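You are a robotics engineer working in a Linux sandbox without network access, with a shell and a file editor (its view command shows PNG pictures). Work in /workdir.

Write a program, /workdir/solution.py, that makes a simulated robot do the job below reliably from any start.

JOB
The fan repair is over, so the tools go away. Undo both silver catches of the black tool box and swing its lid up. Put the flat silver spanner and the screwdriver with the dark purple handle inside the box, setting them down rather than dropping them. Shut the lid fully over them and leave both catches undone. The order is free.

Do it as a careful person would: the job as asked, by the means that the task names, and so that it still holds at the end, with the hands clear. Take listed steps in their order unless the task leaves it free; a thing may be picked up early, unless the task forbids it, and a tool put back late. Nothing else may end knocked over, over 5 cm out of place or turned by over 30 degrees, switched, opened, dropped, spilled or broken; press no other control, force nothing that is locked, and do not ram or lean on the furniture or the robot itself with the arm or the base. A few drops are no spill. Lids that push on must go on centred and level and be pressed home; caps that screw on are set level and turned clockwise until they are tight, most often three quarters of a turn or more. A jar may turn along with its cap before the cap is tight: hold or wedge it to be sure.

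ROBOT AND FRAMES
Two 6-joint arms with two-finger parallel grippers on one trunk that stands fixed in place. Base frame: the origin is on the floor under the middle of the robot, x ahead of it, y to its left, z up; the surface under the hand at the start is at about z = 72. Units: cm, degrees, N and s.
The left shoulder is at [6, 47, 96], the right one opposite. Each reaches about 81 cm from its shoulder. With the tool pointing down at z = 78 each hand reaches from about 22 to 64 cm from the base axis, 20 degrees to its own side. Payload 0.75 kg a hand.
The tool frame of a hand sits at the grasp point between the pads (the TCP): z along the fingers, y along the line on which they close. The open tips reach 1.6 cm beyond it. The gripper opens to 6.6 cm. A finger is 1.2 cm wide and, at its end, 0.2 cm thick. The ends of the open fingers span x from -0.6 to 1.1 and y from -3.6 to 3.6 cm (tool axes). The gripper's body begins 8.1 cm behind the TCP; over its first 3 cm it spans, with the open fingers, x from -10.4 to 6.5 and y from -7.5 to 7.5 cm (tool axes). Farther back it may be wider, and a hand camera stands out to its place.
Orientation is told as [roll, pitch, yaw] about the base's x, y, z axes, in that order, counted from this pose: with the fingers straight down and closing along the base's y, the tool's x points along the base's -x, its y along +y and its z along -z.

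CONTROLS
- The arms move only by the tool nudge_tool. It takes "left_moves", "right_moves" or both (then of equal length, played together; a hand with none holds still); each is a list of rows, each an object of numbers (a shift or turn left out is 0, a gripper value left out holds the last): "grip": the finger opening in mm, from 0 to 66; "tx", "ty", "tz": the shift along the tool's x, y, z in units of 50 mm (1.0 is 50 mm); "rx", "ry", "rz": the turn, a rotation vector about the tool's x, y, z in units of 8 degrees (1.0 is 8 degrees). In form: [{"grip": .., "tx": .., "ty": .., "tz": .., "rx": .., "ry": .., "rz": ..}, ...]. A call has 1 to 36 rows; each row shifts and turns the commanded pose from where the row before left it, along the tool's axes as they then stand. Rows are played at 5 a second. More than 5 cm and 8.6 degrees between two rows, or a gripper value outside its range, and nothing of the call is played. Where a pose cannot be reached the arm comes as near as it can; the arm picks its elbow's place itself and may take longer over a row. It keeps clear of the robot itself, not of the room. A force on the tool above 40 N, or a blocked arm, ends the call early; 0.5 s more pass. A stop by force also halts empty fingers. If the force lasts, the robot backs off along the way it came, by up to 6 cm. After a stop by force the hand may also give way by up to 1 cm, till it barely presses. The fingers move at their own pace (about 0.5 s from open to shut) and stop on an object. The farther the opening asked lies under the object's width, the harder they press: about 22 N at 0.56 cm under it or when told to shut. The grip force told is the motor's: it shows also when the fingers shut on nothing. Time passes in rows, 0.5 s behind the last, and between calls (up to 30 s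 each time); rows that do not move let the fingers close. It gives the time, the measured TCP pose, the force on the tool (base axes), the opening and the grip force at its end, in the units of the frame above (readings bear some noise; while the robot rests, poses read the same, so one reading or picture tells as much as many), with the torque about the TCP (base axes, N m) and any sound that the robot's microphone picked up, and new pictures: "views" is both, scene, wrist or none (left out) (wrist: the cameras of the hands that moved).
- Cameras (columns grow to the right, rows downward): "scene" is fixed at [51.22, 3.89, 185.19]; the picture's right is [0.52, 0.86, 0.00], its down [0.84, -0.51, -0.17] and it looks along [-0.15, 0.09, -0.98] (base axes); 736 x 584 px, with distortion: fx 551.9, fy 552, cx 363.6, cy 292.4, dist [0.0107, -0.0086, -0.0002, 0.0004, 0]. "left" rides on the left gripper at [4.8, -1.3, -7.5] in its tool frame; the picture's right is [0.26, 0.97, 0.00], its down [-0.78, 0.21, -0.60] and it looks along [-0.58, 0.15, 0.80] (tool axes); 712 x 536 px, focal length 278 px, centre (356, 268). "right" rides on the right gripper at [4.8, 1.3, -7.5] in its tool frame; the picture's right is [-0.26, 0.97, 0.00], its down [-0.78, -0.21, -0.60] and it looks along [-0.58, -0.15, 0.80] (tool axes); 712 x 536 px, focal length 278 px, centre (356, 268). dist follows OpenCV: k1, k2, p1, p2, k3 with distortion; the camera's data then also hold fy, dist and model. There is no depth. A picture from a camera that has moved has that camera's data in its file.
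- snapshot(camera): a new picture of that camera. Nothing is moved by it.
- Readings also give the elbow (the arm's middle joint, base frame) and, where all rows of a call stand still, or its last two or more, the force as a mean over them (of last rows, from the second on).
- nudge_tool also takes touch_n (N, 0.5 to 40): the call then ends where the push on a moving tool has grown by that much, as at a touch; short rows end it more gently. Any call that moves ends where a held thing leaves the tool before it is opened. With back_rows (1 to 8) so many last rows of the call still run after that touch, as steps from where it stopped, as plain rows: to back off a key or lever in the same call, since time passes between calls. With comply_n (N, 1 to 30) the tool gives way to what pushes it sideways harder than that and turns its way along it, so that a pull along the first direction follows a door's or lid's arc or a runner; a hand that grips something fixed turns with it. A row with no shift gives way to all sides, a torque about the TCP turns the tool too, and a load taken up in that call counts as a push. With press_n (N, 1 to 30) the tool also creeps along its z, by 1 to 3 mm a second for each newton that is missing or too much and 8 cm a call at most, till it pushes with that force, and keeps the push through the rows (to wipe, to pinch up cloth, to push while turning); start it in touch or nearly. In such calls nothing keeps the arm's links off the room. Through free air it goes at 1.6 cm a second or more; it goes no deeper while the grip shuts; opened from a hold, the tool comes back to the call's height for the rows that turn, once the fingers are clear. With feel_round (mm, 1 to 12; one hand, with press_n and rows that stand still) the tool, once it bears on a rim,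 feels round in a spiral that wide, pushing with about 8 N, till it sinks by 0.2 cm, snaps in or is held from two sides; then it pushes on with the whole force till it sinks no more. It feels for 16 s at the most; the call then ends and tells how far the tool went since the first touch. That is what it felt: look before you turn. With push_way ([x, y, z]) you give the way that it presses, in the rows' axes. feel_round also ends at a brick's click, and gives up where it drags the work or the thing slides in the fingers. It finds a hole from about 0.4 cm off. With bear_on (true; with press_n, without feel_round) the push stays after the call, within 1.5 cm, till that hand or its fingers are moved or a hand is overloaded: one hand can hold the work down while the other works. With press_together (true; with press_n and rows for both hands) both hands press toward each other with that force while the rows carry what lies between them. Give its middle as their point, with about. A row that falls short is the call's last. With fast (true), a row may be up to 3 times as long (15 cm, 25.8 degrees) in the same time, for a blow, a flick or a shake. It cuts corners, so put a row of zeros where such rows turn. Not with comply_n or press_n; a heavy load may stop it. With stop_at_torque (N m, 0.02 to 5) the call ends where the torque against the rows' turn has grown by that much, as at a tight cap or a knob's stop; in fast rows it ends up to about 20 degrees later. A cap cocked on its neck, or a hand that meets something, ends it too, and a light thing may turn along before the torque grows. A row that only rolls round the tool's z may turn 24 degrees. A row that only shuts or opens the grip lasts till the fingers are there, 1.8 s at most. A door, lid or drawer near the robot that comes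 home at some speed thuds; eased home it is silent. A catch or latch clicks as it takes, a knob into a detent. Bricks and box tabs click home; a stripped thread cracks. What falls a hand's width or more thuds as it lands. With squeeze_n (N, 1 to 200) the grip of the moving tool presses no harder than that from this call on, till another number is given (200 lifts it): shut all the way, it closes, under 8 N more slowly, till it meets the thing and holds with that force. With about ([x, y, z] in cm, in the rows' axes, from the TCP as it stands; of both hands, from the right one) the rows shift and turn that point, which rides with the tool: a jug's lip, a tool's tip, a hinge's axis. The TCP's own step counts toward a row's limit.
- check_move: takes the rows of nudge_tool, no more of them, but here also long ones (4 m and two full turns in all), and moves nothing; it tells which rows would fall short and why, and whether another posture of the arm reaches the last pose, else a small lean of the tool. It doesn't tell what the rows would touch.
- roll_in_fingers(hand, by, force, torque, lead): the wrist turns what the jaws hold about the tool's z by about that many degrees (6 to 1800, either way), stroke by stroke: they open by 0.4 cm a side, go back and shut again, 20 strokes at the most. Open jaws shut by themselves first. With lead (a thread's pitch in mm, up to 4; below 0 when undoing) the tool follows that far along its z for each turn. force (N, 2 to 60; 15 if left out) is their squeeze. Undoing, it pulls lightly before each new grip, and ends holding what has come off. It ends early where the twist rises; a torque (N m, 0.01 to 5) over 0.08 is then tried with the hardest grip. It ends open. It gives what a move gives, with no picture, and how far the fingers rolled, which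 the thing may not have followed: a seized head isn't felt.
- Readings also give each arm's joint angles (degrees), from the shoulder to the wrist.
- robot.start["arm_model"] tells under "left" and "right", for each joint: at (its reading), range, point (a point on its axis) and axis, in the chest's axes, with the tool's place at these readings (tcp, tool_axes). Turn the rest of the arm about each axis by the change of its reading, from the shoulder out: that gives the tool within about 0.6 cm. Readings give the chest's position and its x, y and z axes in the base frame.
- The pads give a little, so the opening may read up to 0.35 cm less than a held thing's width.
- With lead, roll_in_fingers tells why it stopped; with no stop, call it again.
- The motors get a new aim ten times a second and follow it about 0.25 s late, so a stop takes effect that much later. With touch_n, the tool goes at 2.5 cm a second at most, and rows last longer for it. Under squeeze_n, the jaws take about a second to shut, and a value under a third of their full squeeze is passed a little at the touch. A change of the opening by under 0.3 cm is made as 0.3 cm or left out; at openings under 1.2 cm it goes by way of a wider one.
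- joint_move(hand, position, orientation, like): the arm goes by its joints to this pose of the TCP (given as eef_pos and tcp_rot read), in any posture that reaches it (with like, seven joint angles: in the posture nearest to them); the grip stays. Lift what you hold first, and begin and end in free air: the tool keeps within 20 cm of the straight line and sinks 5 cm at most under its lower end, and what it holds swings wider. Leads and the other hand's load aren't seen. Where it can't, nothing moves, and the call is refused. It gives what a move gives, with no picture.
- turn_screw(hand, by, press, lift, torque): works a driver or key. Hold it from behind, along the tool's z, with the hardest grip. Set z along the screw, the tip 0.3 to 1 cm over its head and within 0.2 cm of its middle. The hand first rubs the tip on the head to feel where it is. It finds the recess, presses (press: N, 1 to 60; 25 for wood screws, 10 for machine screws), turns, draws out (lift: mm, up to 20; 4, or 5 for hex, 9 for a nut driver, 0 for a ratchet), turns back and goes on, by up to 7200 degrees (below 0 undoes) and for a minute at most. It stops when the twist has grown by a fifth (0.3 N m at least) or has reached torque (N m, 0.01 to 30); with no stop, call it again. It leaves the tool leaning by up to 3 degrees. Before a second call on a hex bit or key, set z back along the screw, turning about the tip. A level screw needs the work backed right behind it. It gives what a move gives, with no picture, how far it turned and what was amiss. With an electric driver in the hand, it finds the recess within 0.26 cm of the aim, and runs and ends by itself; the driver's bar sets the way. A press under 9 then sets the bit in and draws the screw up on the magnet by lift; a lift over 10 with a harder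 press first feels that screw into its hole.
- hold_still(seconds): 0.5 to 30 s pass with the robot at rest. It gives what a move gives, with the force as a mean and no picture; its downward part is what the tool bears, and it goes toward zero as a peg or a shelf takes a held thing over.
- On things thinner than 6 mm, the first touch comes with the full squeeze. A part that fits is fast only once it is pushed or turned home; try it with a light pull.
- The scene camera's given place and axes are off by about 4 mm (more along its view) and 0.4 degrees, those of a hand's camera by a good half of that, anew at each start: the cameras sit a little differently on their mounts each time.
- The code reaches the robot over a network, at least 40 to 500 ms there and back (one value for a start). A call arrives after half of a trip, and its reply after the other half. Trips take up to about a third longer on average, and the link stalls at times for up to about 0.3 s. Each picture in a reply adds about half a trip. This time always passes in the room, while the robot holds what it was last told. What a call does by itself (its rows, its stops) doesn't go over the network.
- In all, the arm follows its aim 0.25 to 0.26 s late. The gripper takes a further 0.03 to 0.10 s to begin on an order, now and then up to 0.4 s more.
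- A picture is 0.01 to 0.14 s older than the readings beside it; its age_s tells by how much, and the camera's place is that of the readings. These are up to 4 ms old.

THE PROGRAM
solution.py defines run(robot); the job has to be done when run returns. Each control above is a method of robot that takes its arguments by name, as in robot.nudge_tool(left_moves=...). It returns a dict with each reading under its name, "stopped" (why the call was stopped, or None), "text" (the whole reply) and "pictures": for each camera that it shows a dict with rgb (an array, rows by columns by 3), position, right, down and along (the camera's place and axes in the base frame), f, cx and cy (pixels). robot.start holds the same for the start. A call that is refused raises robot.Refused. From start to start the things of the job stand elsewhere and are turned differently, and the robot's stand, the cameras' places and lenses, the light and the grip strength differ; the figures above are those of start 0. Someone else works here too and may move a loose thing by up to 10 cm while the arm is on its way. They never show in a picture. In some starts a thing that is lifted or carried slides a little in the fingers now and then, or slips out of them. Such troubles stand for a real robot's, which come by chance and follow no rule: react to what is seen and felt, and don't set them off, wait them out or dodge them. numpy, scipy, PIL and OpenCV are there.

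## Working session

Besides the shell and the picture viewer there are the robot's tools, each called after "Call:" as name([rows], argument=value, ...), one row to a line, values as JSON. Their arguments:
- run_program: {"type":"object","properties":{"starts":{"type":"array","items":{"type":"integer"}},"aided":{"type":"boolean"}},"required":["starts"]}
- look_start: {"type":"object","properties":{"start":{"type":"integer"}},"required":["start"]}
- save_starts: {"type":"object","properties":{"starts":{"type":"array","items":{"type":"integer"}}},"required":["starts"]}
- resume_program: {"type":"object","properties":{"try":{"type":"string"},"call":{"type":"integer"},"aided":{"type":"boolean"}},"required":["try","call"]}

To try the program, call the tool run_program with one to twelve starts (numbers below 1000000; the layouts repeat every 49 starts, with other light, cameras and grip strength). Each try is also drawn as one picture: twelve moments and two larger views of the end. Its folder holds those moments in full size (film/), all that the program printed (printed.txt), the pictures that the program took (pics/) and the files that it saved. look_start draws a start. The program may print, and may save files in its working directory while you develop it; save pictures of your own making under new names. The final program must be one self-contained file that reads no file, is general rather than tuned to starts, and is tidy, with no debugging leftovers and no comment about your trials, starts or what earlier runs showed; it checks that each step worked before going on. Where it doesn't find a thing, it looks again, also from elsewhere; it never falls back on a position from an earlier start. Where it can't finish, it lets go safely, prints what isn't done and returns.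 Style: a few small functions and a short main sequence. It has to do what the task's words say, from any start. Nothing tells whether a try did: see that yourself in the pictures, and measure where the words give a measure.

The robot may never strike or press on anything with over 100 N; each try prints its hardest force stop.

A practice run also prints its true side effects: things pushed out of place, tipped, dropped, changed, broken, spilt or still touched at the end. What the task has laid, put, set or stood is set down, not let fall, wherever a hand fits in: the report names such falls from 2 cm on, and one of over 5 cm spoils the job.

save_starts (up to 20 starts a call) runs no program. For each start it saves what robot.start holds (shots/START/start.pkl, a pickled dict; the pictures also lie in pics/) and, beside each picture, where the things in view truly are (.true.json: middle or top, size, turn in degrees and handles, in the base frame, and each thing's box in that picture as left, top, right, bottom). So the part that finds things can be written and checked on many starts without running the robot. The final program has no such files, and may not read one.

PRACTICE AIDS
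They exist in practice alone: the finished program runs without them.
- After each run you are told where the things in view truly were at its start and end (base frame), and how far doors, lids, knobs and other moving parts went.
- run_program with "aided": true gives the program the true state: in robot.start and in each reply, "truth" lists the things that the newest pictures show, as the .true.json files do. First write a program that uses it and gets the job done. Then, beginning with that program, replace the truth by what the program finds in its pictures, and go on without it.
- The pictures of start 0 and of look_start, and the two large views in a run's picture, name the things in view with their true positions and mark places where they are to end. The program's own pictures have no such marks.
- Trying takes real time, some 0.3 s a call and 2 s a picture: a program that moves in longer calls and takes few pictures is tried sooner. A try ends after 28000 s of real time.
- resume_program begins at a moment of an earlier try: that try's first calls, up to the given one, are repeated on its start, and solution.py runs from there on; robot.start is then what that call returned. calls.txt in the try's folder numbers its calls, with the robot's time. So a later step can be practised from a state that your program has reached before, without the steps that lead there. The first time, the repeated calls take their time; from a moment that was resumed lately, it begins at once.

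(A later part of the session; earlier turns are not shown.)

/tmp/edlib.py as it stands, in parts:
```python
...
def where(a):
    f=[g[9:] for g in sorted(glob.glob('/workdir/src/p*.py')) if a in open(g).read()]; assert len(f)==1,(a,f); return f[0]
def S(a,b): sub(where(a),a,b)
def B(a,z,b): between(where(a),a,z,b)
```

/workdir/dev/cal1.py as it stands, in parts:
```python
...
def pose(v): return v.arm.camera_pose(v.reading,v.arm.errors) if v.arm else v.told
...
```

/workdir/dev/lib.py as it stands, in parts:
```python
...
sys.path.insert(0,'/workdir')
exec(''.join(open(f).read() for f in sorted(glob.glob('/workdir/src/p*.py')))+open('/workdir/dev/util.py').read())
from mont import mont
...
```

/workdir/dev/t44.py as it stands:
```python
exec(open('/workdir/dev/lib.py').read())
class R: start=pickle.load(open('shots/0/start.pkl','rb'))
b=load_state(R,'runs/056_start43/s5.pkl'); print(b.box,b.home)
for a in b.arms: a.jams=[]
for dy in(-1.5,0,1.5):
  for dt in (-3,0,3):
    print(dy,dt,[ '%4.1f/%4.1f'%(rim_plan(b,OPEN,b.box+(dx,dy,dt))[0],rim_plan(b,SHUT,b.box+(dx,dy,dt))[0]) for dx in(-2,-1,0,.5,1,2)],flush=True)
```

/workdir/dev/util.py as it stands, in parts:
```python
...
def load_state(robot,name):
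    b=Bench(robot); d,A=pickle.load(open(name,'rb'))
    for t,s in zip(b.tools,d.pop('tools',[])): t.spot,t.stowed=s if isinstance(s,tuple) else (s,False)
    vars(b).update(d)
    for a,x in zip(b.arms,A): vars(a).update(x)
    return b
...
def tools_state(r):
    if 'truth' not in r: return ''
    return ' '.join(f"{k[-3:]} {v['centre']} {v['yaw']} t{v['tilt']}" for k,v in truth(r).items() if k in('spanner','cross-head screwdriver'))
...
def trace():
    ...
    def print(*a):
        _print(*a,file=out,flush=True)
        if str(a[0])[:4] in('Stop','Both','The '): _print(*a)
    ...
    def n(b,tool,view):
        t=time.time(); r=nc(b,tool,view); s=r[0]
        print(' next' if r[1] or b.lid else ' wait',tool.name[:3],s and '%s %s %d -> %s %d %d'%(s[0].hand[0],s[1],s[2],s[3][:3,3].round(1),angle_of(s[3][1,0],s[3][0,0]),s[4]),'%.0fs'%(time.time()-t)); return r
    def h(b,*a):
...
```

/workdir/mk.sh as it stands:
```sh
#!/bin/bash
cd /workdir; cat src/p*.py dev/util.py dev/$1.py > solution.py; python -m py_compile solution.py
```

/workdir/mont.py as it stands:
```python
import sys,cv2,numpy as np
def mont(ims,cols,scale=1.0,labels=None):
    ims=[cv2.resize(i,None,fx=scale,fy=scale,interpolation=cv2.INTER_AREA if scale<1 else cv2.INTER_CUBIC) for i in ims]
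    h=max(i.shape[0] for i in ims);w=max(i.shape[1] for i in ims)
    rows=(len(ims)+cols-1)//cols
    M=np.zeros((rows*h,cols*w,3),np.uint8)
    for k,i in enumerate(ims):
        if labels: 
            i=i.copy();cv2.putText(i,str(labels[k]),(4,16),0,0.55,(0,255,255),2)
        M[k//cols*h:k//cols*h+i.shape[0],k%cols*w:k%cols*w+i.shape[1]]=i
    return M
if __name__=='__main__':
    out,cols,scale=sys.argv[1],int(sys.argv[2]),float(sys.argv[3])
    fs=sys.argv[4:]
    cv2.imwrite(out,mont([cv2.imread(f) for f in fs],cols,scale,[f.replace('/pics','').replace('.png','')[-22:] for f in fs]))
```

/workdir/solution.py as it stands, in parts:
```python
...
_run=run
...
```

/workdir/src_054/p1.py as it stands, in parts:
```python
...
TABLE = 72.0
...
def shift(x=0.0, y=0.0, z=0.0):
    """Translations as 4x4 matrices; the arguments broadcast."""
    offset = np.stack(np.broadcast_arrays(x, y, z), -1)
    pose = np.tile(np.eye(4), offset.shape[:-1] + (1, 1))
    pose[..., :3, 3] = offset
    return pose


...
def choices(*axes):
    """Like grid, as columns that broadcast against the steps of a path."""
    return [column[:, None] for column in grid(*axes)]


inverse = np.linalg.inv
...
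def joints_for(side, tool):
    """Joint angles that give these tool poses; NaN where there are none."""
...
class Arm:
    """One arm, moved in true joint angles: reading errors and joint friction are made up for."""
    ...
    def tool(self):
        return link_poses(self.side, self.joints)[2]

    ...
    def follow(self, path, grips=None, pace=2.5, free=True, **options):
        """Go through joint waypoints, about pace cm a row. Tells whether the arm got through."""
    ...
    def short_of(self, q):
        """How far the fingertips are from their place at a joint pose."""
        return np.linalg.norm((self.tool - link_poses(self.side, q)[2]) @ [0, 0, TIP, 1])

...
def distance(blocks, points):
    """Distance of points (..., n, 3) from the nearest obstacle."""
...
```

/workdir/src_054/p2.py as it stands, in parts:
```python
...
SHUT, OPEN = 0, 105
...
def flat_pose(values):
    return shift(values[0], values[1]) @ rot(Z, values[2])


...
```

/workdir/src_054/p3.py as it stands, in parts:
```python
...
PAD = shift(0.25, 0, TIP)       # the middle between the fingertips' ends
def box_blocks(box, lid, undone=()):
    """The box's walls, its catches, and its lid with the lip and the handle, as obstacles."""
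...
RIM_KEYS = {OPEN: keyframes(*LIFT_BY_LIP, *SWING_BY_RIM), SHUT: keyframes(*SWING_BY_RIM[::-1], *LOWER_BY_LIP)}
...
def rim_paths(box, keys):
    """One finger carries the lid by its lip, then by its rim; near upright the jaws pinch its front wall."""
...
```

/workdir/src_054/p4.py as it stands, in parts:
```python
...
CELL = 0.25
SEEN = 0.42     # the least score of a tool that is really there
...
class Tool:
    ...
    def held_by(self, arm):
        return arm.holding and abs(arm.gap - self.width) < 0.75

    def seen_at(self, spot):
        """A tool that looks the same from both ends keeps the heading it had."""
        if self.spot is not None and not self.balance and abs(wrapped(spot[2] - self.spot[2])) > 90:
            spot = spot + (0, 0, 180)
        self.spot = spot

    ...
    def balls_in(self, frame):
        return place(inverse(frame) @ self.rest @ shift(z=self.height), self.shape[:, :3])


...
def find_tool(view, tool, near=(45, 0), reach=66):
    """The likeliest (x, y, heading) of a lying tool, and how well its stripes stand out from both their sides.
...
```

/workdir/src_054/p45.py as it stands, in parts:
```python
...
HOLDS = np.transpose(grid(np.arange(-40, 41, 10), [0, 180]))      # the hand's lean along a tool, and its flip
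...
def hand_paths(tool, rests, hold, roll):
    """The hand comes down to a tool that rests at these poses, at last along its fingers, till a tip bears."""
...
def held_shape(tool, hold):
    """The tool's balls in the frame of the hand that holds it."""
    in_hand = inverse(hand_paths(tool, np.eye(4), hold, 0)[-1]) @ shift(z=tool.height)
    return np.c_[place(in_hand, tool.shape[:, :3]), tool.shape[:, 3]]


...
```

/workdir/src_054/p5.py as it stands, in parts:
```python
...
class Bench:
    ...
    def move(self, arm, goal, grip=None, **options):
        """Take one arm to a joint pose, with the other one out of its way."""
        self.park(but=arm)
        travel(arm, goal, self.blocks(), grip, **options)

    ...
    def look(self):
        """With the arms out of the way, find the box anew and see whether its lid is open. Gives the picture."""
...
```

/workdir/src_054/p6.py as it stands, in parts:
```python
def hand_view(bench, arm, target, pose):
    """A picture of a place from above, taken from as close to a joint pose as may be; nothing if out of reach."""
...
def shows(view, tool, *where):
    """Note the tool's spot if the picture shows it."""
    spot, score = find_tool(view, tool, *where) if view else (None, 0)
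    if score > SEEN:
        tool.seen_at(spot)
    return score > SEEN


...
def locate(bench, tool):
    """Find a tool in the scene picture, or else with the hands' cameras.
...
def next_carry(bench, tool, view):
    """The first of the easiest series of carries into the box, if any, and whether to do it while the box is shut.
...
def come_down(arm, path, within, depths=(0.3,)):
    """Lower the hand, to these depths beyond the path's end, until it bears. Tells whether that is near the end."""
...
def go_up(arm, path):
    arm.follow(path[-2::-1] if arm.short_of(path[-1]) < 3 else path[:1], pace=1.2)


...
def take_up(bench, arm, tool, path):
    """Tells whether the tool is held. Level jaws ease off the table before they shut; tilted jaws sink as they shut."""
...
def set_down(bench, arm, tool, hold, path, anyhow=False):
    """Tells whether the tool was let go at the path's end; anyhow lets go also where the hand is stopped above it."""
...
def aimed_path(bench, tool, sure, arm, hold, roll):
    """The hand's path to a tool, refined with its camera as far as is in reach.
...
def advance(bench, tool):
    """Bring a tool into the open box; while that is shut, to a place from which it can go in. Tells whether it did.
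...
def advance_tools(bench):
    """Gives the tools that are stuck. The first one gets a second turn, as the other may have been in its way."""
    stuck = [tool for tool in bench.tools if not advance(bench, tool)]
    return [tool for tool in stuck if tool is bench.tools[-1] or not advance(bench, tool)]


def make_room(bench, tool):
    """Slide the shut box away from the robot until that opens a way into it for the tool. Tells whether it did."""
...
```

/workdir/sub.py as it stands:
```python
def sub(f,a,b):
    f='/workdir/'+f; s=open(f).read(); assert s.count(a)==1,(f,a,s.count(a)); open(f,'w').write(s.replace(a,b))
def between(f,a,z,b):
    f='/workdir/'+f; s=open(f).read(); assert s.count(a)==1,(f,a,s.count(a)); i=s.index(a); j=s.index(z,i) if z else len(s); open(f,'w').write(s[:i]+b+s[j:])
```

```bash
cd /workdir; cat runs/05*/trace.txt runs/04[5-9]*/trace.txt | grep -o 'gap 0\.[0-9]*' | sort | uniq -c | sort -k3 | head -30 | tr '\n' ';'; cat edlib.py; cat > /tmp/ed.py <<'E'
from edlib import *
S("self.grip == 0 and self.gap > 0.5","self.grip == 0 and self.gap > 0.12")
B("def rim_paths(box, keys):","    yaw = yaw + (last_yaw",'''def rim_paths(box, goal):
    """One finger carries the lid by its lip, then by its rim; near upright the jaws pinch its front wall.

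    The open lid may be pinched less deep, as the box may have shifted away since it was opened."""
    angle, out, up, depth, turn, gap = RIM_KEYS[goal]
    yaws, shies = np.arange(-45, 46, 15), [0] if goal == OPEN else [0, 0.6, 1.2]
    yaw, last_yaw, spot, roll, shy = choices(yaws, yaws, [-15, -7, 0, 7, 15], [0, 180], shies)
    cost = abs(yaw) / 45 + abs(last_yaw) / 90 + abs(spot) / 10 + 3 * shy
    depth = depth - shy * np.interp(angle, (80, 104), (0, 1))
''')
S("rim_paths(flat_pose(box), RIM_KEYS[goal])","rim_paths(flat_pose(box), goal)")
S("    In a search round the tool's last spot, a fainter match is enough at that very spot.","    A search round the tool's last spot keeps close to it, and a fainter match is enough at that very spot.")
S("    favour = np.where(np.hypot(*np.indices(logs[0].shape) - middle) < 3 / CELL * (near is tool.spot), 1.6, 1)\n",
"""    away = CELL * np.hypot(*np.indices(logs[0].shape) - middle)
    favour = np.where(away < 3, 1.6, away < 6) if near is tool.spot else 1
""")
B("def shows(view, tool, *where):","def locate(",'''def shows(view, tool, *where, screens=()):
    """Note the tool's spot if the picture shows it; a bright strip along the edge of a screen doesn't count."""
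    spot, score = find_tool(view, tool, *where) if view else (None, 0)
    if score < SEEN or distance(screens, np.linspace(view.pose[:3, 3], (*spot[:2], TABLE + 1), 40)[:-5]).min() < 1:
        return False
    tool.seen_at(spot)
    return True


def peer(bench, arm, tool, near, pose):
    screens = [] if near is tool.spot else box_blocks(flat_pose(bench.box), bench.lid, bench.undone)
    return shows(hand_view(bench, arm, near, pose), tool, near, 22, screens=screens)


''')
S("""    columns, nearest = np.ascontiguousarray(points.reshape(-1, 3).T, np.float32), np.float32(np.inf)
""","""    columns = np.ascontiguousarray(points.reshape(-1, 3).T, np.float32)
    nearest = np.full(columns.shape[1], np.inf, np.float32)
""")
S("(abs(tool.balls_in(flat_pose(bench.box))[:, :2]) < (10.2, 19.7)).all()","(abs((inverse(flat_pose(bench.box)) @ tool.rest)[:2, 3]) < (10, 19.5)).all()")
S('''    """The first of the easiest series of carries into the box, if any, and whether to do it while the box is shut.
''','''    """The easiest series of carries into the box: its cost, its first carry, and whether to do that before opening.
''')
S("""    if not np.isfinite(costs).any():
        return None, False
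    best = hand, hold, rest = np.unravel_index(costs.argmin(), costs.shape)
    return (arms[hand], HOLDS[hold], take.rolls[hand, hold, 0], put.rests[rest], put.rolls[best]), early
""","""    best = hand, hold, rest = np.unravel_index(costs.argmin(), costs.shape)
    return costs[best], (arms[hand], HOLDS[hold], take.rolls[hand, hold, 0], put.rests[rest], put.rolls[best]), early
""")
S("""        if arm.short_of(path[-1]) < within:
            return True
    arm.jams.append(arm.tool)
    return False
""","""    down = arm.short_of(path[-1]) < within
    arm.jams += [arm.tool] * (not down)
    return down
""")
S("if arm.gap > 0.3 and not tool.held_by(arm):","if arm.holding and not tool.held_by(arm):")
B("def set_down(","def aimed_path(",'''def set_down(bench, arm, tool, hold, path, within):
    """The hand lets go only if it gets this near to the path's end. Tells whether it did."""
    bench.move(arm, path[0], load=[held_shape(tool, hold)])
    down = arm.holding and come_down(arm, path, within)
    if down:
        arm.follow([arm.joints], tool.opening, pace=0.3, free=False)
    go_up(arm, path)
    return down


''')
B("    if not take_up(bench, arm, tool, source):","    left = arm.parted_at",'''    taken, target = take_up(bench, arm, tool, source), joints_for(arm.side, hand_paths(tool, rest, hold, roll))
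    try:
        laid = taken and set_down(bench, arm, tool, hold, target, 3.4)      # it may come to lie on a low thing
    finally:
        if arm.holding:
            set_down(bench, arm, tool, hold, source, np.inf)
    if not taken:
        return None
''')
S("""    if not seen:
        shows(view, tool)
""","""    if not seen and not shows(view, tool, tool.spot, 22):
        shows(view, tool)
""")
S("def advance(bench, tool):","def advance(bench, tool, hardest):")
S("""        step, early = next_carry(bench, tool, view)
        if not step:
            break
        if bench.lid == SHUT and not early:
            return True
        arm, hold, roll, *goal = step
""","""        cost, (arm, hold, roll, *goal), early = next_carry(bench, tool, view)
        if cost >= (hardest if tool.level == TABLE else np.inf):
            break
        if bench.lid == SHUT and not early:
            return True
""")
B("def advance_tools(","def make_room(",'''def advance_tools(bench):
    """Gives the tools that are stuck. One that is hard to move gets further turns, as the other may be in its way."""
    stuck = bench.tools
    for hardest in (EASY_COST, np.inf, np.inf):
        stuck = [tool for tool in stuck if not advance(bench, tool, hardest)]
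    return stuck


''')
S("next_carry(trial, tool, view)[0]:","next_carry(trial, tool, view)[0] < np.inf:")
S("if next_carry(bench, tool, bench.look())[0]:","if next_carry(bench, tool, bench.look())[0] < np.inf:")
S("SET_ASIDE_COST = 4","SET_ASIDE_COST, EASY_COST = 4, 22")
E
PYTHONPATH=/workdir python /tmp/ed.py
python - <<'E'
s=open('/workdir/dev/util.py').read()
s=s.replace("r=nc(b,tool,view); s=r[0]","r=nc(b,tool,view); s=r[0]<np.inf and r[1] or None").replace("' next' if r[1] or b.lid else ' wait',tool.name[:3],","' next' if r[2] or b.lid else ' wait',tool.name[:3],round(float(r[0]),1),")
open('/workdir/dev/util.py','w').write(s)
E
awk 'length>120{print FILENAME":"FNR}' src/*.py; sed -i 's/for dx in(-2,-1,0,.5,1,2)/for dx in(0,.5,1,1.5,2)/' dev/t44.py; python dev/t44.py
```

```text
    270 gap 0.0;      2 gap 0.09;      1 gap 0.36;      3 gap 0.37;     13 gap 0.38;      5 gap 0.39;      4 gap 0.4;      1 gap 0.42;      3 gap 0.43;      7 gap 0.44;      5 gap 0.45;      4 gap 0.46;      3 gap 0.47;      2 gap 0.48;      1 gap 0.55;      1 gap 0.56;      1 gap 0.58;      1 gap 0.59;      1 gap 0.63;      1 gap 0.69;      1 gap 0.7;      1 gap 0.78;      1 gap 0.99;from sub import *
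import glob
def where(a):
    f=[g[9:] for g in sorted(glob.glob('/workdir/src/p*.py')) if a in open(g).read()]; assert len(f)==1,(a,f); return f[0]
def S(a,b): sub(where(a),a,b)
def B(a,z,b): between(where(a),a,z,b)
[ 56.69  -0.74 180.8 ] [ 56.36  -0.23 179.9 ]
-1.5 -3 [' 2.9/ 2.9', ' 3.3/ 3.3', ' 3.6/ 3.6', ' 4.1/ 4.1', ' inf/ 5.9']
-1.5 0 [' 3.5/ 3.5', ' 3.9/ 3.9', ' inf/ 5.7', ' inf/ 7.5', ' inf/ inf']
-1.5 3 [' 4.2/ 4.2', ' inf/ 5.9', ' inf/ 7.7', ' inf/ inf', ' inf/ inf']
0 -3 [' 3.6/ 3.6', ' 4.0/ 4.0', ' inf/ 5.9', ' inf/ 7.7', ' inf/ inf']
0 0 [' 4.3/ 4.3', ' inf/ 6.1', ' inf/ 7.9', ' inf/ inf', ' inf/ inf']
0 3 [' 4.1/ 4.1', ' inf/ 6.0', ' inf/ inf', ' inf/ inf', ' inf/ inf']
1.5 -3 [' inf/ 5.8', ' inf/ 7.7', ' inf/ inf', ' inf/ inf', ' inf/ inf']
1.5 0 [' 3.9/ 3.9', ' inf/ 5.7', ' inf/ 7.5', ' inf/ inf', ' inf/ inf']
1.5 3 [' 3.3/ 3.3', ' 3.7/ 3.7', ' 4.2/ 4.2', ' inf/ 6.0', ' inf/ 7.8']
```

```bash
cd /workdir; grep -H 'gap 0\.[0-9][0-9]* ' runs/05*/trace.txt runs/04[3-9]*/trace.txt | grep -v 'gap 0.0 ' | grep -v swing_by | cut -c1-190; python - <<'E'
import glob,re,numpy as np
np.set_printoptions(precision=1,suppress=True)
for f in sorted(glob.glob('runs/04[3-9]*/trace.txt')+glob.glob('runs/05*/trace.txt')):
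    t=open(f).read()
    a=re.search(r'== undo the catches \[(.*?)\]',t); b=re.search(r'== put the tools in \[(.*?)\]',t)
    if a and b and 'swing_by_rim' in t:
        a,b=np.array(a[1].split(),float),np.array(b[1].split(),float)
        if a[0]>52: print(f.split('/')[1],a,b-a, 'slid' if 'slide_box' in t else '')
E
```

```text
runs/046_start78/trace.txt:   undo_catch r 251.4 err [-0.1 -0.1  0.1] gap 0.09 l 99.9 r 0.0 lid -0.0 box [45.8, 4.5, 78.1] 68.0 t0 heard: click 
runs/046_start78/trace.txt:   undo_catch r 252.8 err [-0.1 -0.1  0.1] gap 0.09 l 99.9 r 0.0 lid -0.0 box [45.8, 4.5, 78.1] 68.0 t0  
runs/048_start103/trace.txt:   take_up l 273.2 err [ 0.  -0.1  0.1] gap 0.69 ner [31.1, 34.3, 72.5] -34.0 t0 ver [30.0, 9.3, 73.5] -103.0 t0  
043_start33 [ 52.4 -11.4 186.5] [ 0.2 -0.1  0.1] 
046_start70 [ 56.   -0.1 180.1] [ 0.1 -0.5  1. ] 
046_start84 [ 52.1 -14.5 179.2] [-0.3 -0.1  0.5] 
048_start115 [ 56.   -4.2 180.2] [ 0.  -0.8  1. ] 
048_start121 [ 54.2 -11.8 186.5] [ 0.4 -0.5  1.9] 
048_start123 [ 56.8  -7.5 179.2] [ 0.1 -0.8  1.7] 
051_start128 [ 55.7  -0.3 180.2] [-0.1 -0.6  0.8] 
051_start131 [ 52.1 -11.2 186.4] [-0.1 -0.3  0.6] 
051_start134 [ 55.5   0.2 180.2] [ 0.   0.5 -0.7] 
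052_start137 [ 55.9   0.2 179.8] [-0.2  0.5  0.1] 
052_start180 [ 52.3 -11.4 186.2] [ 4.4  0.7 -5.2] slid
056_start43 [ 56.4  -0.2 179.9] [ 0.3 -0.5  0.9] 
```

```bash
cd /workdir; ./mk.sh e20
```

```text
(no output)
```

Call:
run_program(starts=[48,45,103,229,43,173], aided=true)

```text
start 48: the program ran to its end; ended at 383 s after 121 calls; force stops 0; side effects: spanner was dropped, not set down; picture: runs/057_start48/film.png
truly, at the start (base frame, cm): left tool box catch middle [39.6, 1.2, 84.3], turned to 0.0 degrees (shut 0.0, open 100.0); right tool box catch middle [39.6, -21.2, 84.3], turned to 0.0 degrees (shut 0.0, open 100.0); tool box lid middle [50.8, -10.0, 88.7], turned to -0.0 degrees (shut 0.0, open 105.0); spanner middle [43.2, 22.9, 72.4], turned 26.0 degrees; tool box middle [50.9, -10.0, 78.1], turned -90.0 degrees; cross-head screwdriver middle [33.4, 5.8, 73.5], turned -97.0 degrees
truly, at the end (base frame, cm): left tool box catch middle [37.7, 0.6, 81.4], turned to 100.0 degrees (shut 0.0, open 100.0); right tool box catch middle [38.4, -21.8, 81.4], turned to 100.0 degrees (shut 0.0, open 100.0); tool box lid middle [50.5, -10.3, 88.7], turned to -0.0 degrees (shut 0.0, open 105.0); spanner middle [56.5, 0.2, 72.8], turned 78.0 degrees; tool box middle [50.6, -10.3, 78.1], turned -88.0 degrees; cross-head screwdriver middle [50.6, -8.1, 73.7], turned 155.0 degrees
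truly, parts that move: left tool box catch turns from 0 (shut) to 100 (open) degrees: 0 at the start, 0 to 100 on the way, 100 at the end; right tool box catch turns from 0 (shut) to 100 (open) degrees: 0 at the start, 0 to 100 on the way, 100 at the end; tool box lid turns from 0 (shut) to 105 (open) degrees: -0 at the start, -0 to 105 on the way, -0 at the end; right table drawer slides from 0 (shut) to 300 (open) mm: 0 at the start, 0 to 0 on the way, 0 at the end
Both tools are in the box, the lid is shut and the catches are undone.

start 45: the program ran to its end; ended at 457 s after 134 calls; force stops 0; side effects: none; picture: runs/057_start45/film.png
truly, at the start (base frame, cm): left tool box catch middle [34.6, 1.2, 84.3], turned to 0.0 degrees (shut 0.0, open 100.0); right tool box catch middle [34.6, -21.2, 84.3], turned to 0.0 degrees (shut 0.0, open 100.0); tool box lid middle [45.8, -10.0, 88.7], turned to -0.0 degrees (shut 0.0, open 105.0); spanner middle [33.3, 29.2, 72.4], turned -26.0 degrees; tool box middle [45.9, -10.0, 78.1], turned -90.0 degrees; cross-head screwdriver middle [24.6, 11.6, 73.5], turned 57.0 degrees
truly, at the end (base frame, cm): left tool box catch middle [33.0, 1.7, 81.4], turned to 100.0 degrees (shut 0.0, open 100.0); right tool box catch middle [32.4, -20.7, 81.4], turned to 100.0 degrees (shut 0.0, open 100.0); tool box lid middle [45.1, -9.8, 88.7], turned to -0.0 degrees (shut 0.0, open 105.0); spanner middle [44.9, -8.5, 72.8], turned 164.0 degrees; tool box middle [45.2, -9.8, 78.1], turned -92.0 degrees; cross-head screwdriver middle [46.1, -3.7, 75.5], turned 104.0 degrees
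truly, parts that move: left tool box catch turns from 0 (shut) to 100 (open) degrees: 0 at the start, 0 to 100 on the way, 100 at the end; right tool box catch turns from 0 (shut) to 100 (open) degrees: 0 at the start, 0 to 100 on the way, 100 at the end; tool box lid turns from 0 (shut) to 105 (open) degrees: -0 at the start, -0 to 105 on the way, -0 at the end; rim ring clip turns from 0 (shut) to 80 (open) degrees: 80 at the start, 80 to 80 on the way, 80 at the end
Both tools are in the box, the lid is shut and the catches are undone.

start 103: the program ran to its end; ended at 508 s after 153 calls; force stops 0; side effects: none; picture: runs/057_start103/film.png
truly, at the start (base frame, cm): left tool box catch middle [38.5, 1.3, 84.3], turned to 0.0 degrees (shut 0.0, open 100.0); right tool box catch middle [40.0, -21.0, 84.3], turned to 0.0 degrees (shut 0.0, open 100.0); tool box lid middle [50.4, -9.1, 88.7], turned to -0.0 degrees (shut 0.0, open 105.0); spanner middle [38.6, 30.8, 72.4], turned -32.0 degrees; tool box middle [50.5, -9.1, 78.1], turned -86.0 degrees; cross-head screwdriver middle [30.0, 9.3, 73.5], turned -103.0 degrees
truly, at the end (base frame, cm): left tool box catch middle [37.2, 0.0, 81.4], turned to 100.0 degrees (shut 0.0, open 100.0); right tool box catch middle [39.5, -22.3, 81.4], turned to 100.0 degrees (shut 0.0, open 100.0); tool box lid middle [50.8, -9.8, 88.7], turned to -0.0 degrees (shut 0.0, open 105.0); spanner middle [51.1, -8.4, 74.2], turned 160.0 degrees; tool box middle [50.8, -9.8, 78.1], turned -84.0 degrees; cross-head screwdriver middle [54.1, -10.8, 73.5], turned -114.0 degrees
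truly, parts that move: left tool box catch turns from 0 (shut) to 100 (open) degrees: 0 at the start, 0 to 100 on the way, 100 at the end; right tool box catch turns from 0 (shut) to 100 (open) degrees: 0 at the start, 0 to 100 on the way, 100 at the end; tool box lid turns from 0 (shut) to 105 (open) degrees: -0 at the start, -0 to 105 on the way, -0 at the end; right table drawer slides from 0 (shut) to 300 (open) mm: 0 at the start, 0 to 0 on the way, 0 at the end; left table drawer slides from 0 (shut) to 300 (open) mm: 0 at the start, 0 to 0 on the way, 0 at the end; rim ring clip turns from 0 (shut) to 80 (open) degrees: 80 at the start, 80 to 80 on the way, 80 at the end
Both tools are in the box, the lid is shut and the catches are undone.

start 229: the program ran to its end; ended at 662 s after 202 calls; force stops 0; side effects: none; picture: runs/057_start229/film.png
truly, at the start (base frame, cm): left tool box catch middle [39.4, -1.5, 84.3], turned to 0.0 degrees (shut 0.0, open 100.0); right tool box catch middle [42.0, -23.7, 84.3], turned to 0.0 degrees (shut 0.0, open 100.0); tool box lid middle [51.8, -11.3, 88.7], turned to -0.0 degrees (shut 0.0, open 105.0); spanner middle [50.8, 26.7, 72.4], turned -98.0 degrees; tool box middle [51.9, -11.3, 78.1], turned -83.0 degrees; cross-head screwdriver middle [35.0, -3.9, 73.5], turned -90.0 degrees
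truly, at the end (base frame, cm): left tool box catch middle [38.8, -0.8, 81.4], turned to 100.0 degrees (shut 0.0, open 100.0); right tool box catch middle [40.8, -23.1, 81.4], turned to 100.0 degrees (shut 0.0, open 100.0); tool box lid middle [52.2, -10.9, 88.7], turned to -0.0 degrees (shut 0.0, open 105.0); spanner middle [56.4, -12.3, 72.8], turned -99.0 degrees; tool box middle [52.3, -10.9, 78.1], turned -85.0 degrees
truly, parts that move: left tool box catch turns from 0 (shut) to 100 (open) degrees: 0 at the start, 0 to 100 on the way, 100 at the end; right tool box catch turns from 0 (shut) to 100 (open) degrees: 0 at the start, 0 to 100 on the way, 100 at the end; tool box lid turns from 0 (shut) to 105 (open) degrees: -0 at the start, -0 to 105 on the way, -0 at the end; rim ring clip turns from 0 (shut) to 80 (open) degrees: 80 at the start, 80 to 80 on the way, 80 at the end
Both tools are in the box, the lid is shut and the catches are undone.

start 43: the program ran to its end; ended at 462 s after 139 calls; force stops 0; side effects: none; picture: runs/057_start43/film.png
truly, at the start (base frame, cm): left tool box catch middle [44.6, 11.2, 84.3], turned to 0.0 degrees (shut 0.0, open 100.0); right tool box catch middle [44.6, -11.2, 84.3], turned to 0.0 degrees (shut 0.0, open 100.0); tool box lid middle [55.8, 0.0, 88.7], turned to -0.0 degrees (shut 0.0, open 105.0); spanner middle [40.2, 35.8, 72.4], turned 158.0 degrees; tool box middle [55.9, 0.0, 78.1], turned -90.0 degrees; cross-head screwdriver middle [34.9, 9.4, 73.5], turned 140.0 degrees
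truly, at the end (base frame, cm): left tool box catch middle [43.3, 10.2, 81.4], turned to 100.0 degrees (shut 0.0, open 100.0); right tool box catch middle [43.9, -12.2, 81.4], turned to 100.0 degrees (shut 0.0, open 100.0); tool box lid middle [56.0, -0.6, 88.7], turned to -0.0 degrees (shut 0.0, open 105.0); spanner middle [57.2, 0.2, 72.8], turned -28.0 degrees; tool box middle [56.1, -0.6, 78.1], turned -88.0 degrees
truly, parts that move: left tool box catch turns from 0 (shut) to 100 (open) degrees: 0 at the start, 0 to 100 on the way, 100 at the end; right tool box catch turns from 0 (shut) to 100 (open) degrees: 0 at the start, 0 to 100 on the way, 100 at the end; tool box lid turns from 0 (shut) to 105 (open) degrees: -0 at the start, -0 to 105 on the way, -0 at the end; right table drawer slides from 0 (shut) to 300 (open) mm: 0 at the start, 0 to 0 on the way, 0 at the end; left table drawer slides from 0 (shut) to 300 (open) mm: 0 at the start, 0 to 0 on the way, 0 at the end; rim ring clip turns from 0 (shut) to 80 (open) degrees: 80 at the start, 80 to 80 on the way, 80 at the end
Both tools are in the box, the lid is shut and the catches are undone.

start 173: the program ran to its end; ended at 702 s after 212 calls; force stops 0; side effects: none; picture: runs/057_start173/film.png
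truly, at the start (base frame, cm): left tool box catch middle [59.1, -31.1, 84.3], turned to 0.0 degrees (shut 0.0, open 100.0); right tool box catch middle [60.7, -8.7, 84.3], turned to 0.0 degrees (shut 0.0, open 100.0); tool box lid middle [48.7, -19.1, 88.7], turned to -0.0 degrees (shut 0.0, open 105.0); spanner middle [41.3, 23.0, 72.4], turned -147.0 degrees; tool box middle [48.6, -19.1, 78.1], turned 86.0 degrees; cross-head screwdriver middle [26.7, -14.8, 73.5], turned 67.0 degrees
truly, at the end (base frame, cm): left tool box catch middle [59.5, -32.3, 81.4], turned to 100.0 degrees (shut 0.0, open 100.0); right tool box catch middle [62.9, -10.2, 81.4], turned to 100.0 degrees (shut 0.0, open 100.0); tool box lid middle [48.9, -19.3, 88.7], turned to -0.0 degrees (shut 0.0, open 105.0); spanner middle [40.7, -23.4, 73.0], turned 79.0 degrees; tool box middle [48.8, -19.3, 78.1], turned 81.0 degrees
truly, parts that move: left tool box catch turns from 0 (shut) to 100 (open) degrees: 0 at the start, 0 to 100 on the way, 100 at the end; right tool box catch turns from 0 (shut) to 100 (open) degrees: 0 at the start, 0 to 100 on the way, 100 at the end; tool box lid turns from 0 (shut) to 105 (open) degrees: -0 at the start, -0 to 105 on the way, -0 at the end; rim ring clip turns from 0 (shut) to 80 (open) degrees: 80 at the start, 80 to 80 on the way, 80 at the end
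Both tools are in the box, the lid is shut and the catches are undone.
```

```bash
cd /workdir; sed -n '/== open the lid/,$p' runs/057_start48/trace.txt | cut -c1-200 | grep -v '^saved' | head -40; for s in 45 103; do echo; sed -n '/== open the lid/,/== put/p' runs/057_start$s/trace.txt | grep -E 'next|set_down|find spa' | cut -c1-170; done
```

```text
== open the lid [ 50.36 -10.89 180.23]
 find spa None [43.6 22.1 24. ] 0.76
 next spa 26.0 l [-30   0] 0 -> [50.3 -6.4 72.4] -29 -20 5s
 find scr None [ 33.7   5.3 261. ] 0.69
 next scr 6.8 r [ 20 180] 20 -> [50.3 -9.4 72.4] 150 -10 4s
 find scr r [ 33.5   5.6 264. ] 1.04
   come_down r 254.1 err [0.  0.2 0.4] gap 4.4 ner [43.2, 22.9, 72.4] 26.0 t1 ver [33.4, 5.8, 73.5] -97.0 t0  
   take_up r 255.3 err [0.1 0.3 0.2] gap 4.4 ner [43.2, 22.9, 72.4] 26.0 t1 ver [33.4, 5.8, 73.5] -97.0 t0  
   take_up r 257.6 err [ 0.1 -0.   0.1] gap 2.83 ner [43.2, 22.9, 72.4] 26.0 t1 ver [33.3, 5.7, 73.5] -98.0 t1  
   come_down r 274.4 err [0.2 0.2 0.4] gap 2.83 ner [43.2, 22.9, 72.4] 26.0 t1 ver [50.2, -7.8, 74.0] 150.0 t32  
   set_down r 276.6 err [0.5 0.4 0.5] gap 4.42 ner [43.2, 22.9, 72.4] 26.0 t1 ver [50.6, -7.5, 73.7] 151.0 t30  
 find scr r [ 51.2  -8.6 150. ] 1.61
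 find spa None [43.6 22.1 24. ] 0.76
 next spa 31.3 l [ 30 180] 0 -> [53.3 -1.9 72.4] 120 -10 5s
 find spa l [ 43.1  22.1 204. ] 1.44
   come_down l 308.6 err [ 0.2 -0.1  0.2] gap 3.35 ner [43.2, 22.9, 72.4] 26.0 t1 ver [50.6, -7.5, 73.7] 151.0 t30  
   come_down l 310.0 err [ 0.2 -0.   0.5] gap 3.4 ner [43.2, 22.9, 72.4] 26.0 t1 ver [50.6, -7.5, 73.7] 151.0 t30  
   take_up l 311.2 err [-0.  -0.  -0.1] gap 3.35 ner [43.2, 22.9, 72.4] 26.0 t1 ver [50.6, -7.5, 73.7] 151.0 t30  
   take_up l 312.3 err [ 0. -0. -0.] gap 1.25 ner [43.2, 23.0, 72.4] 26.0 t2 ver [50.6, -7.5, 73.7] 151.0 t30  
TEXT ['left_force: [12.6, -14.1, 0.8]', 'left_grip_force: 24.0', 'stopped in row 4 (left hand): the held thing left the tool; the commanded pose is now the measured one'] [ 47.  55.  51.  -3.  43. -14
   come_down l 322.6 err [-0.1  0.2  6.1] gap 0.0 ner [56.3, 0.2, 72.8] 77.0 t179 ver [50.3, -8.0, 73.7] 154.0 t30  NOT OK stopped in row 4 (left hand): the held thing left the tool; the commanded pos
 find spa l [55.4 -2.7 81. ] 0.53
 next spa inf None 10s
Not done: the spanner slipped into the box and could not be laid down anew.
== put the tools in [ 50.35 -10.91 180.28]
   swing_by_rim r 356.5 err [-0.   0.  -0.3] gap 1.05 l 100.0 r 100.0 lid 75.1 box [50.6, -10.2, 78.1] -88.0 t0  
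   swing_by_rim r 363.9 err [-0.1 -0.6 -0.8] gap 6.55 l 100.0 r 100.0 lid 12.4 box [50.6, -10.3, 78.1] -88.0 t0  
   swing_by_rim r 371.3 err [-0.  -0.5 -0.3] gap 6.53 l 100.0 r 100.0 lid -0.0 box [50.6, -10.3, 78.1] -88.0 t0  
   swing_by_rim r 373.9 err [ 0.  -0.5 -0.3] gap 6.53 l 100.0 r 100.0 lid -0.0 box [50.6, -10.3, 78.1] -88.0 t0  
 look [ 50.68 -11.05 181.31] 0 [0.93, 0.41]
== shut the lid [ 50.68 -11.04 181.3 ]
Both tools are in the box, the lid is shut and the catches are undone.

 find spa None [ 33.4  28.4 333. ] 1.29
 next spa 21.2 l [-10 180] 0 -> [32. 16. 72.] -120 0 8s
 find spa l [ 32.9  29.2 153. ] 1.47
   set_down l 277.7 err [ 0.2 -0.1 -0. ] gap 3.25 ner [32.3, 16.6, 72.4] 62.0 t1 ver [24.6, 11.6, 73.5] 57.0 t0  
 find spa l [32.5 16.6 60. ] 1.59
 next spa 16.2 l [-20   0] 0 -> [45.2 -8.8 72.4] -14 -30 8s
 find spa l [32.2 16.1 60. ] 1.26
   set_down l 330.5 err [ 0.1 -0.5  0.6] gap 3.25 ner [45.2, -8.8, 72.8] 166.0 t1 ver [24.6, 11.6, 73.5] 57.0 t0  
 find spa l [ 43.6  -8.8 165. ] 1.15
 next scr 23.4 l [ 30 180] 15 -> [50.2 -4.3 72.4] 75 -30 23s
 next scr 24.2 l [ 40 180] 15 -> [46.2 -4.3 72.4] 105 -10 12s
   set_down l 401.2 err [ 0.1 -0.  -0. ] gap 4.37 ner [45.2, -8.8, 72.8] 166.0 t1 ver [46.1, -3.9, 75.5] 106.0 t37  

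 find spa None [ 38.4  31.7 327. ] 0.78
 next spa 24.6 l [-10   0] 0 -> [54.9  0.6 72.4] -99 30 6s
 next scr 8.3 r [ 30 180] 10 -> [ 53.8 -10.   72.4] -114 10 7s
   set_down r 302.5 err [0.4 0.1 0.3] gap 4.44 ner [38.6, 30.8, 72.4] -32.0 t1 ver [53.7, -10.7, 73.7] -116.0 t30  
 find spa None [ 38.4  31.7 327. ] 0.78
 next spa 29.4 l [10  0] 0 -> [34. 16. 72.] 59 0 6s
 find spa l [ 37.8  31.2 327. ] 1.2
   set_down l 355.2 err [ 0.2 -0.2 -0. ] gap 3.29 ner [34.4, 15.3, 72.4] 60.0 t1 ver [53.7, -10.7, 73.7] -116.0 t30  
 find spa l [34.1 15.9 60. ] 1.29
 next spa 23.8 r [-40   0] 0 -> [49.5 -5.9 72.4] 95 0 13s
 find spa r [34.  16.2 60. ] 1.96
 find spa None [ 35.2  21.  240. ] 0.96
 next spa 26.3 l [ 30 180] 0 -> [50.6 -7.3 72.4] 155 30 10s
 find spa l [35.  20.8 60. ] 1.11
   set_down l 448.3 err [ 0.1 -0.4  0.5] gap 3.27 ner [50.9, -8.4, 74.2] 159.0 t11 ver [53.8, -10.8, 73.5] -114.0 t30  
 find spa l [ 51.4  -8.3 336. ] 1.8
```

```bash
cd /workdir; awk '$2>305 && $2<330' runs/057_start48/calls.txt | tr '\n' ';'; cat > dev/e35.py <<'E'
def run(robot):
    r=robot.nudge_tool(left_moves=[{}],views='both')
    print(r['left_finger_gap'],r['left_grip_force'],r['left_eef_pos'],r['left_tcp_rot'],r['left_force'])
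    print([t for t in r['truth'] if 'spanner' in t['name']])
    arm=Arm(robot,'left'); arm.errors=load_state(robot,'/workdir/runs/057_start48/s4.pkl').arms[0].errors; arm.grip=0
    print('tool',arm.tool[:3,3],(arm.tool@PAD)[:3,3])
    for i in range(7):
        q=joints_for(arm.side,shift(z=-1.2)@arm.tool)
        ok=arm.follow([q],pace=1.5,views='both'); r=arm.reply
        print(ok,r['t'],arm.gap,(arm.tool@PAD)[:3,3],r['left_force'],tools_state(r))
        if not ok: break
E
./mk.sh e35
```

```text
95 305.2 s nudge_tool;96 306.4 s nudge_tool;97 308.6 s nudge_tool;98 310.0 s nudge_tool;99 311.2 s nudge_tool;100 312.3 s nudge_tool;101 315.5 s nudge_tool;102 320.8 s nudge_tool;103 322.6 s nudge_tool;104 324.4 s nudge_tool;105 326.8 s nudge_tool;
```

Call:
resume_program(try="057_start48", call=102, aided=true)

```text
start 48: the program ran to its end; ended at 331 s after 8 calls; force stops 0; side effects: spanner is still touched; spanner does not stay where it was left; picture: runs/058_start48/film.png
truly, at the start (base frame, cm): left tool box catch middle [39.6, 1.2, 84.3], turned to 0.0 degrees (shut 0.0, open 100.0); right tool box catch middle [39.6, -21.2, 84.3], turned to 0.0 degrees (shut 0.0, open 100.0); tool box lid middle [50.8, -10.0, 88.7], turned to -0.0 degrees (shut 0.0, open 105.0); spanner middle [43.2, 22.9, 72.4], turned 26.0 degrees; tool box middle [50.9, -10.0, 78.1], turned -90.0 degrees; cross-head screwdriver middle [33.4, 5.8, 73.5], turned -97.0 degrees
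truly, at the end (base frame, cm): left tool box catch middle [37.6, 0.9, 81.4], turned to 100.0 degrees (shut 0.0, open 100.0); right tool box catch middle [37.9, -21.5, 81.4], turned to 100.0 degrees (shut 0.0, open 100.0); tool box lid middle [67.8, -9.9, 93.8], turned to 105.0 degrees (shut 0.0, open 105.0); spanner middle [53.4, -0.8, 79.1], turned 121.0 degrees; tool box middle [50.2, -10.1, 78.1], turned -89.0 degrees; cross-head screwdriver middle [50.6, -7.5, 73.7], turned 151.0 degrees; masking tape middle [50.2, 0.9, 73.6], turned 91.0 degrees; tape measure middle [56.0, -18.1, 75.7], turned 91.0 degrees; steel parts dish middle [58.0, 17.0, 73.3], turned -90.0 degrees; pliers middle [46.7, -18.1, 73.2], turned 91.0 degrees; rear guard middle [95.0, 10.0, 75.7], turned -70.0 degrees
truly, parts that move: left tool box catch turns from 0 (shut) to 100 (open) degrees: 0 at the start, 0 to 100 on the way, 100 at the end; right tool box catch turns from 0 (shut) to 100 (open) degrees: 0 at the start, 0 to 100 on the way, 100 at the end; tool box lid turns from 0 (shut) to 105 (open) degrees: -0 at the start, -0 to 105 on the way, 105 at the end
1.25 31.3 [52.92, -0.95, 88.09] [13.2, -28.0, -66.4] [3.0, -3.4, 4.9]
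[{'name': 'spanner', 'centre': [52.9, -0.9, 86.9], 'size': [17.4, 3.0, 0.9], 'yaw': 121.0, 'tilt': 9, 'foot_top_z': [85.7, 88.1], 'handles': [[52.9, -0.8, 86.9]]}]
tool [52.82 -1.86 88.33] [53.34 -2.26 86.86]
True 322.8 1.25 [53.57 -2.26 86.32] [-0.3, -0.8, 4.5] ner [53.1, -1.0, 86.3] 121.0 t10 ver [50.6, -7.5, 73.7] 151.0 t30
True 324.1 1.25 [53.76 -2.23 85.36] [2.3, -3.2, 4.8] ner [53.2, -0.8, 85.2] 121.0 t12 ver [50.6, -7.5, 73.7] 151.0 t30
True 325.4 1.25 [53.8  -2.23 84.2 ] [5.5, -5.9, 5.6] ner [53.3, -0.8, 84.0] 121.0 t12 ver [50.6, -7.5, 73.7] 151.0 t30
True 326.6 1.25 [53.79 -2.22 83.02] [4.8, -4.3, 5.9] ner [53.3, -0.8, 82.8] 121.0 t12 ver [50.6, -7.5, 73.7] 151.0 t30
True 327.9 1.25 [53.8  -2.18 81.54] [0.6, 0.0, 4.4] ner [53.3, -0.8, 81.4] 121.0 t12 ver [50.6, -7.5, 73.7] 151.0 t30
True 329.2 1.25 [53.88 -2.26 80.54] [2.2, -3.7, 4.9] ner [53.4, -0.9, 80.4] 121.0 t12 ver [50.6, -7.5, 73.7] 151.0 t30
True 330.5 1.25 [53.86 -2.2  79.22] [6.0, -6.6, 4.5] ner [53.4, -0.8, 79.1] 121.0 t12 ver [50.6, -7.5, 73.7] 151.0 t30
```

```bash
cd /workdir/runs/058_start48/pics; ls *.png | tr '\n' ' '; python - <<'E'
import sys; sys.path.insert(0,'/workdir')
import cv2,glob
from mont import mont
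L=sorted(glob.glob('*_left.png')); S=sorted(glob.glob('*_scene.png'))
g=lambda f:(255*(cv2.imread(f)/255)**.7).astype('uint8')
cv2.imwrite('/workdir/v/m.png',mont([g(L[-8]),g(L[-4]),g(S[-4])],3,0.85))
E
```

```text
136_left.png 136_scene.png 137_left.png 137_scene.png 138_left.png 138_scene.png 139_left.png 139_scene.png 140_left.png 140_scene.png 141_left.png 141_scene.png 142_left.png 142_scene.png 143_left.png 143_scene.png 
```

View /workdir/v/m.png

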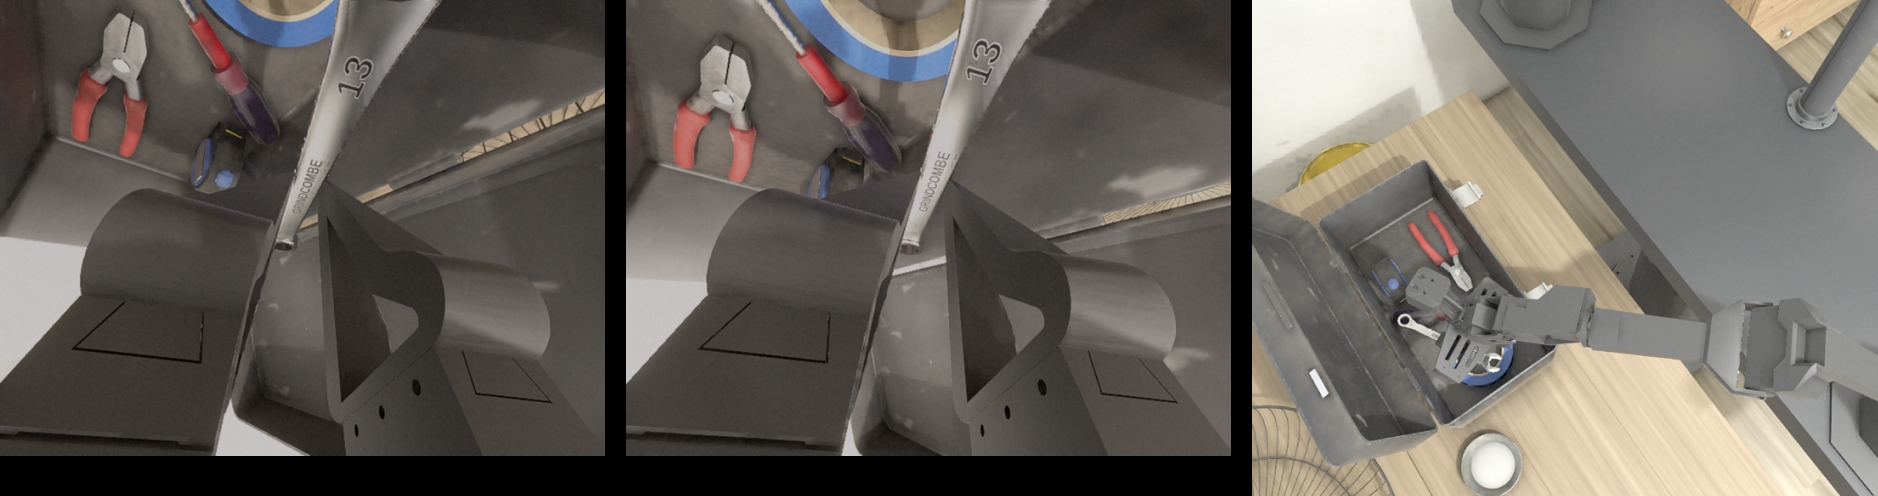

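```bash
cd /workdir; python - <<'E'
import glob,re,collections
C=collections.defaultdict(lambda:[0,0]); per=collections.defaultdict(lambda:[0,0])
for f in sorted(glob.glob('runs/0*/trace.txt')):
    run=f.split('/')[1]; src=open(f.replace('trace.txt','solution.py')).read()
    forced='forced' in src or 'def run(robot):\n    trace(); _run(robot)' not in src
    cur=None
    for l in open(f):
        m=re.match(r' (?:next|wait) (\w+) (?:[\d.]+ )?([lr]) \[\s*(-?\d+)\s+(\d+)\] (-?\d+)',l)
        if m: cur=[m[1],abs(int(m[3])),abs(int(m[5])),False]; continue
        m=re.match(r'\s+take_up \w [\d.]+ err .* gap ([\d.]+)',l)
        if m and cur and not cur[3] and (1.0<float(m[1])<1.6 if cur[0]=='spa' else 2<float(m[1])<3.1):
            cur[3]=True
            if not forced: C[cur[0],cur[1]][0]+=1; per[run][0]+=1
        if 'NOT OK' in l and 'held thing left' in l and cur and cur[3]:
            print(run,'F' if forced else '',cur[:3],re.sub(r'\s+',' ',l)[:75],re.search(r'in row \d+',l)[0])
            if not forced: C[cur[0],cur[1]][1]+=1; per[run][1]+=1
for k in sorted(C): print(k,C[k])
print(len(per),{k:v for k,v in per.items() if v[1]})
E
```

```text
028_start3  ['spa', 10, 0]  take_up l 223.8 err [ 0.1 -0. -7.1] gap 0.0 ner [30.6, 31.2, 72.4] -148.0  in row 6
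028_start33  ['spa', 30, 0]  take_up l 147.4 err [ 0.1 0.1 -0. ] gap 0.0 ner [51.0, 26.9, 72.4] -96.0 t in row 12
037_start1  ['spa', 0, 0]  come_down l 325.0 err [ 0. -0.3 0.7] gap 0.0 ner [47.3, -9.0, 73.6] -143.0 in row 7
038_start17  ['spa', 10, 0]  come_down r 341.3 err [0.4 0.2 0.8] gap 0.0 ner [58.3, -14.7, 72.8] -73.0  in row 7
039_start37  ['spa', 20, 0]  go_up l 274.7 err [ 0. 0.1 -8.2] gap 0.0 l 100.0 r 100.0 lid 105.0 box [50 in row 5
039_start37  ['spa', 20, 0]  travel l 310.7 err [ 2. 37.2 2.7] gap 0.0 ner [30.4, 33.3, 72.4] -98.0 t1  in row 4
047_start51  ['spa', 10, 0]  go_up r 490.8 err [ 0.1 -0.1 -6.6] gap 0.0 l 100.0 r 100.0 lid 105.0 box [ in row 6
047_start51  ['spa', 10, 0]  go_up r 525.0 err [ 0.1 0. -6.5] gap 0.0 l 100.0 r 100.0 lid 105.0 box [47 in row 6
047_start75  ['spa', 10, 0]  go_up l 589.5 err [ 0.1 -0.2 -5.9] gap 0.0 l 100.0 r 100.0 lid 105.0 box [ in row 6
048_start110  ['spa', 10, 3]  go_up l 450.9 err [-0.1 -0.1 0. ] gap 0.0 l 100.0 r 100.0 lid 105.0 box [4 in row 13
048_start110  ['spa', 10, 3]  come_down l 489.9 err [-0.2 0. 0.4] gap 0.0 ner [45.0, 0.6, 73.2] 114.0 t1 in row 8
048_start117  ['spa', 10, 0]  travel l 324.9 err [0.3 0.5 0.7] gap 0.0 ner [55.6, 1.8, 72.8] 65.0 t179 v in row 22
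048_start120  ['spa', 20, 0]  go_up r 326.8 err [ 0. -0.2 -0.1] gap 0.0 l 100.0 r 100.0 lid 105.0 box [5 in row 13
048_start120  ['spa', 20, 0]  travel r 380.2 err [-21.9 18.6 5.1] gap 0.0 ner [27.3, 11.6, 72.4] -77.0 t in row 4
049_start98  ['spa', 10, 0]  go_up r 421.6 err [-0.2 -0.1 -8.2] gap 0.0 l 100.0 r 100.0 lid 105.0 box [ in row 5
050_start117 F ['spa', 10, 0]  come_down l 325.6 err [-0.1 -0. 2.9] gap 0.0 ner [54.9, -2.5, 72.8] 60.0 t in row 6
056_start48  ['spa', 40, 0]  go_up l 509.5 err [-0.2 0.1 -0.7] gap 0.0 l 100.0 r 100.0 lid 105.0 box [5 in row 11
056_start48  ['spa', 40, 0]  go_up l 541.1 err [-0.1 0.1 -7.3] gap 0.0 l 100.0 r 100.0 lid 105.0 box [5 in row 7
056_start48  ['spa', 30, 0]  travel l 660.5 err [ 4.9 -9.8 5.3] gap 0.0 ner [47.0, 4.0, 78.7] -62.0 t13 in row 16
057_start48  ['spa', 30, 0]  come_down l 322.6 err [-0.1 0.2 6.1] gap 0.0 ner [56.3, 0.2, 72.8] 77.0 t1 in row 4
('scr', 0) [65, 0]
('scr', 10) [78, 0]
('scr', 20) [32, 0]
('scr', 30) [21, 0]
('scr', 40) [3, 0]
('spa', 0) [34, 1]
('spa', 10) [86, 9]
('spa', 20) [50, 4]
('spa', 30) [27, 3]
('spa', 40) [3, 2]
120 {'028_start3': [3, 1], '028_start33': [6, 1], '037_start1': [2, 1], '038_start17': [3, 1], '039_start37': [5, 2], '047_start51': [7, 2], '047_start75': [5, 1], '048_start110': [4, 2], '048_start117': [3, 1], '048_start120': [5, 2], '049_start98': [6, 1], '056_start48': [9, 3], '057_start48': [2, 1]}
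```

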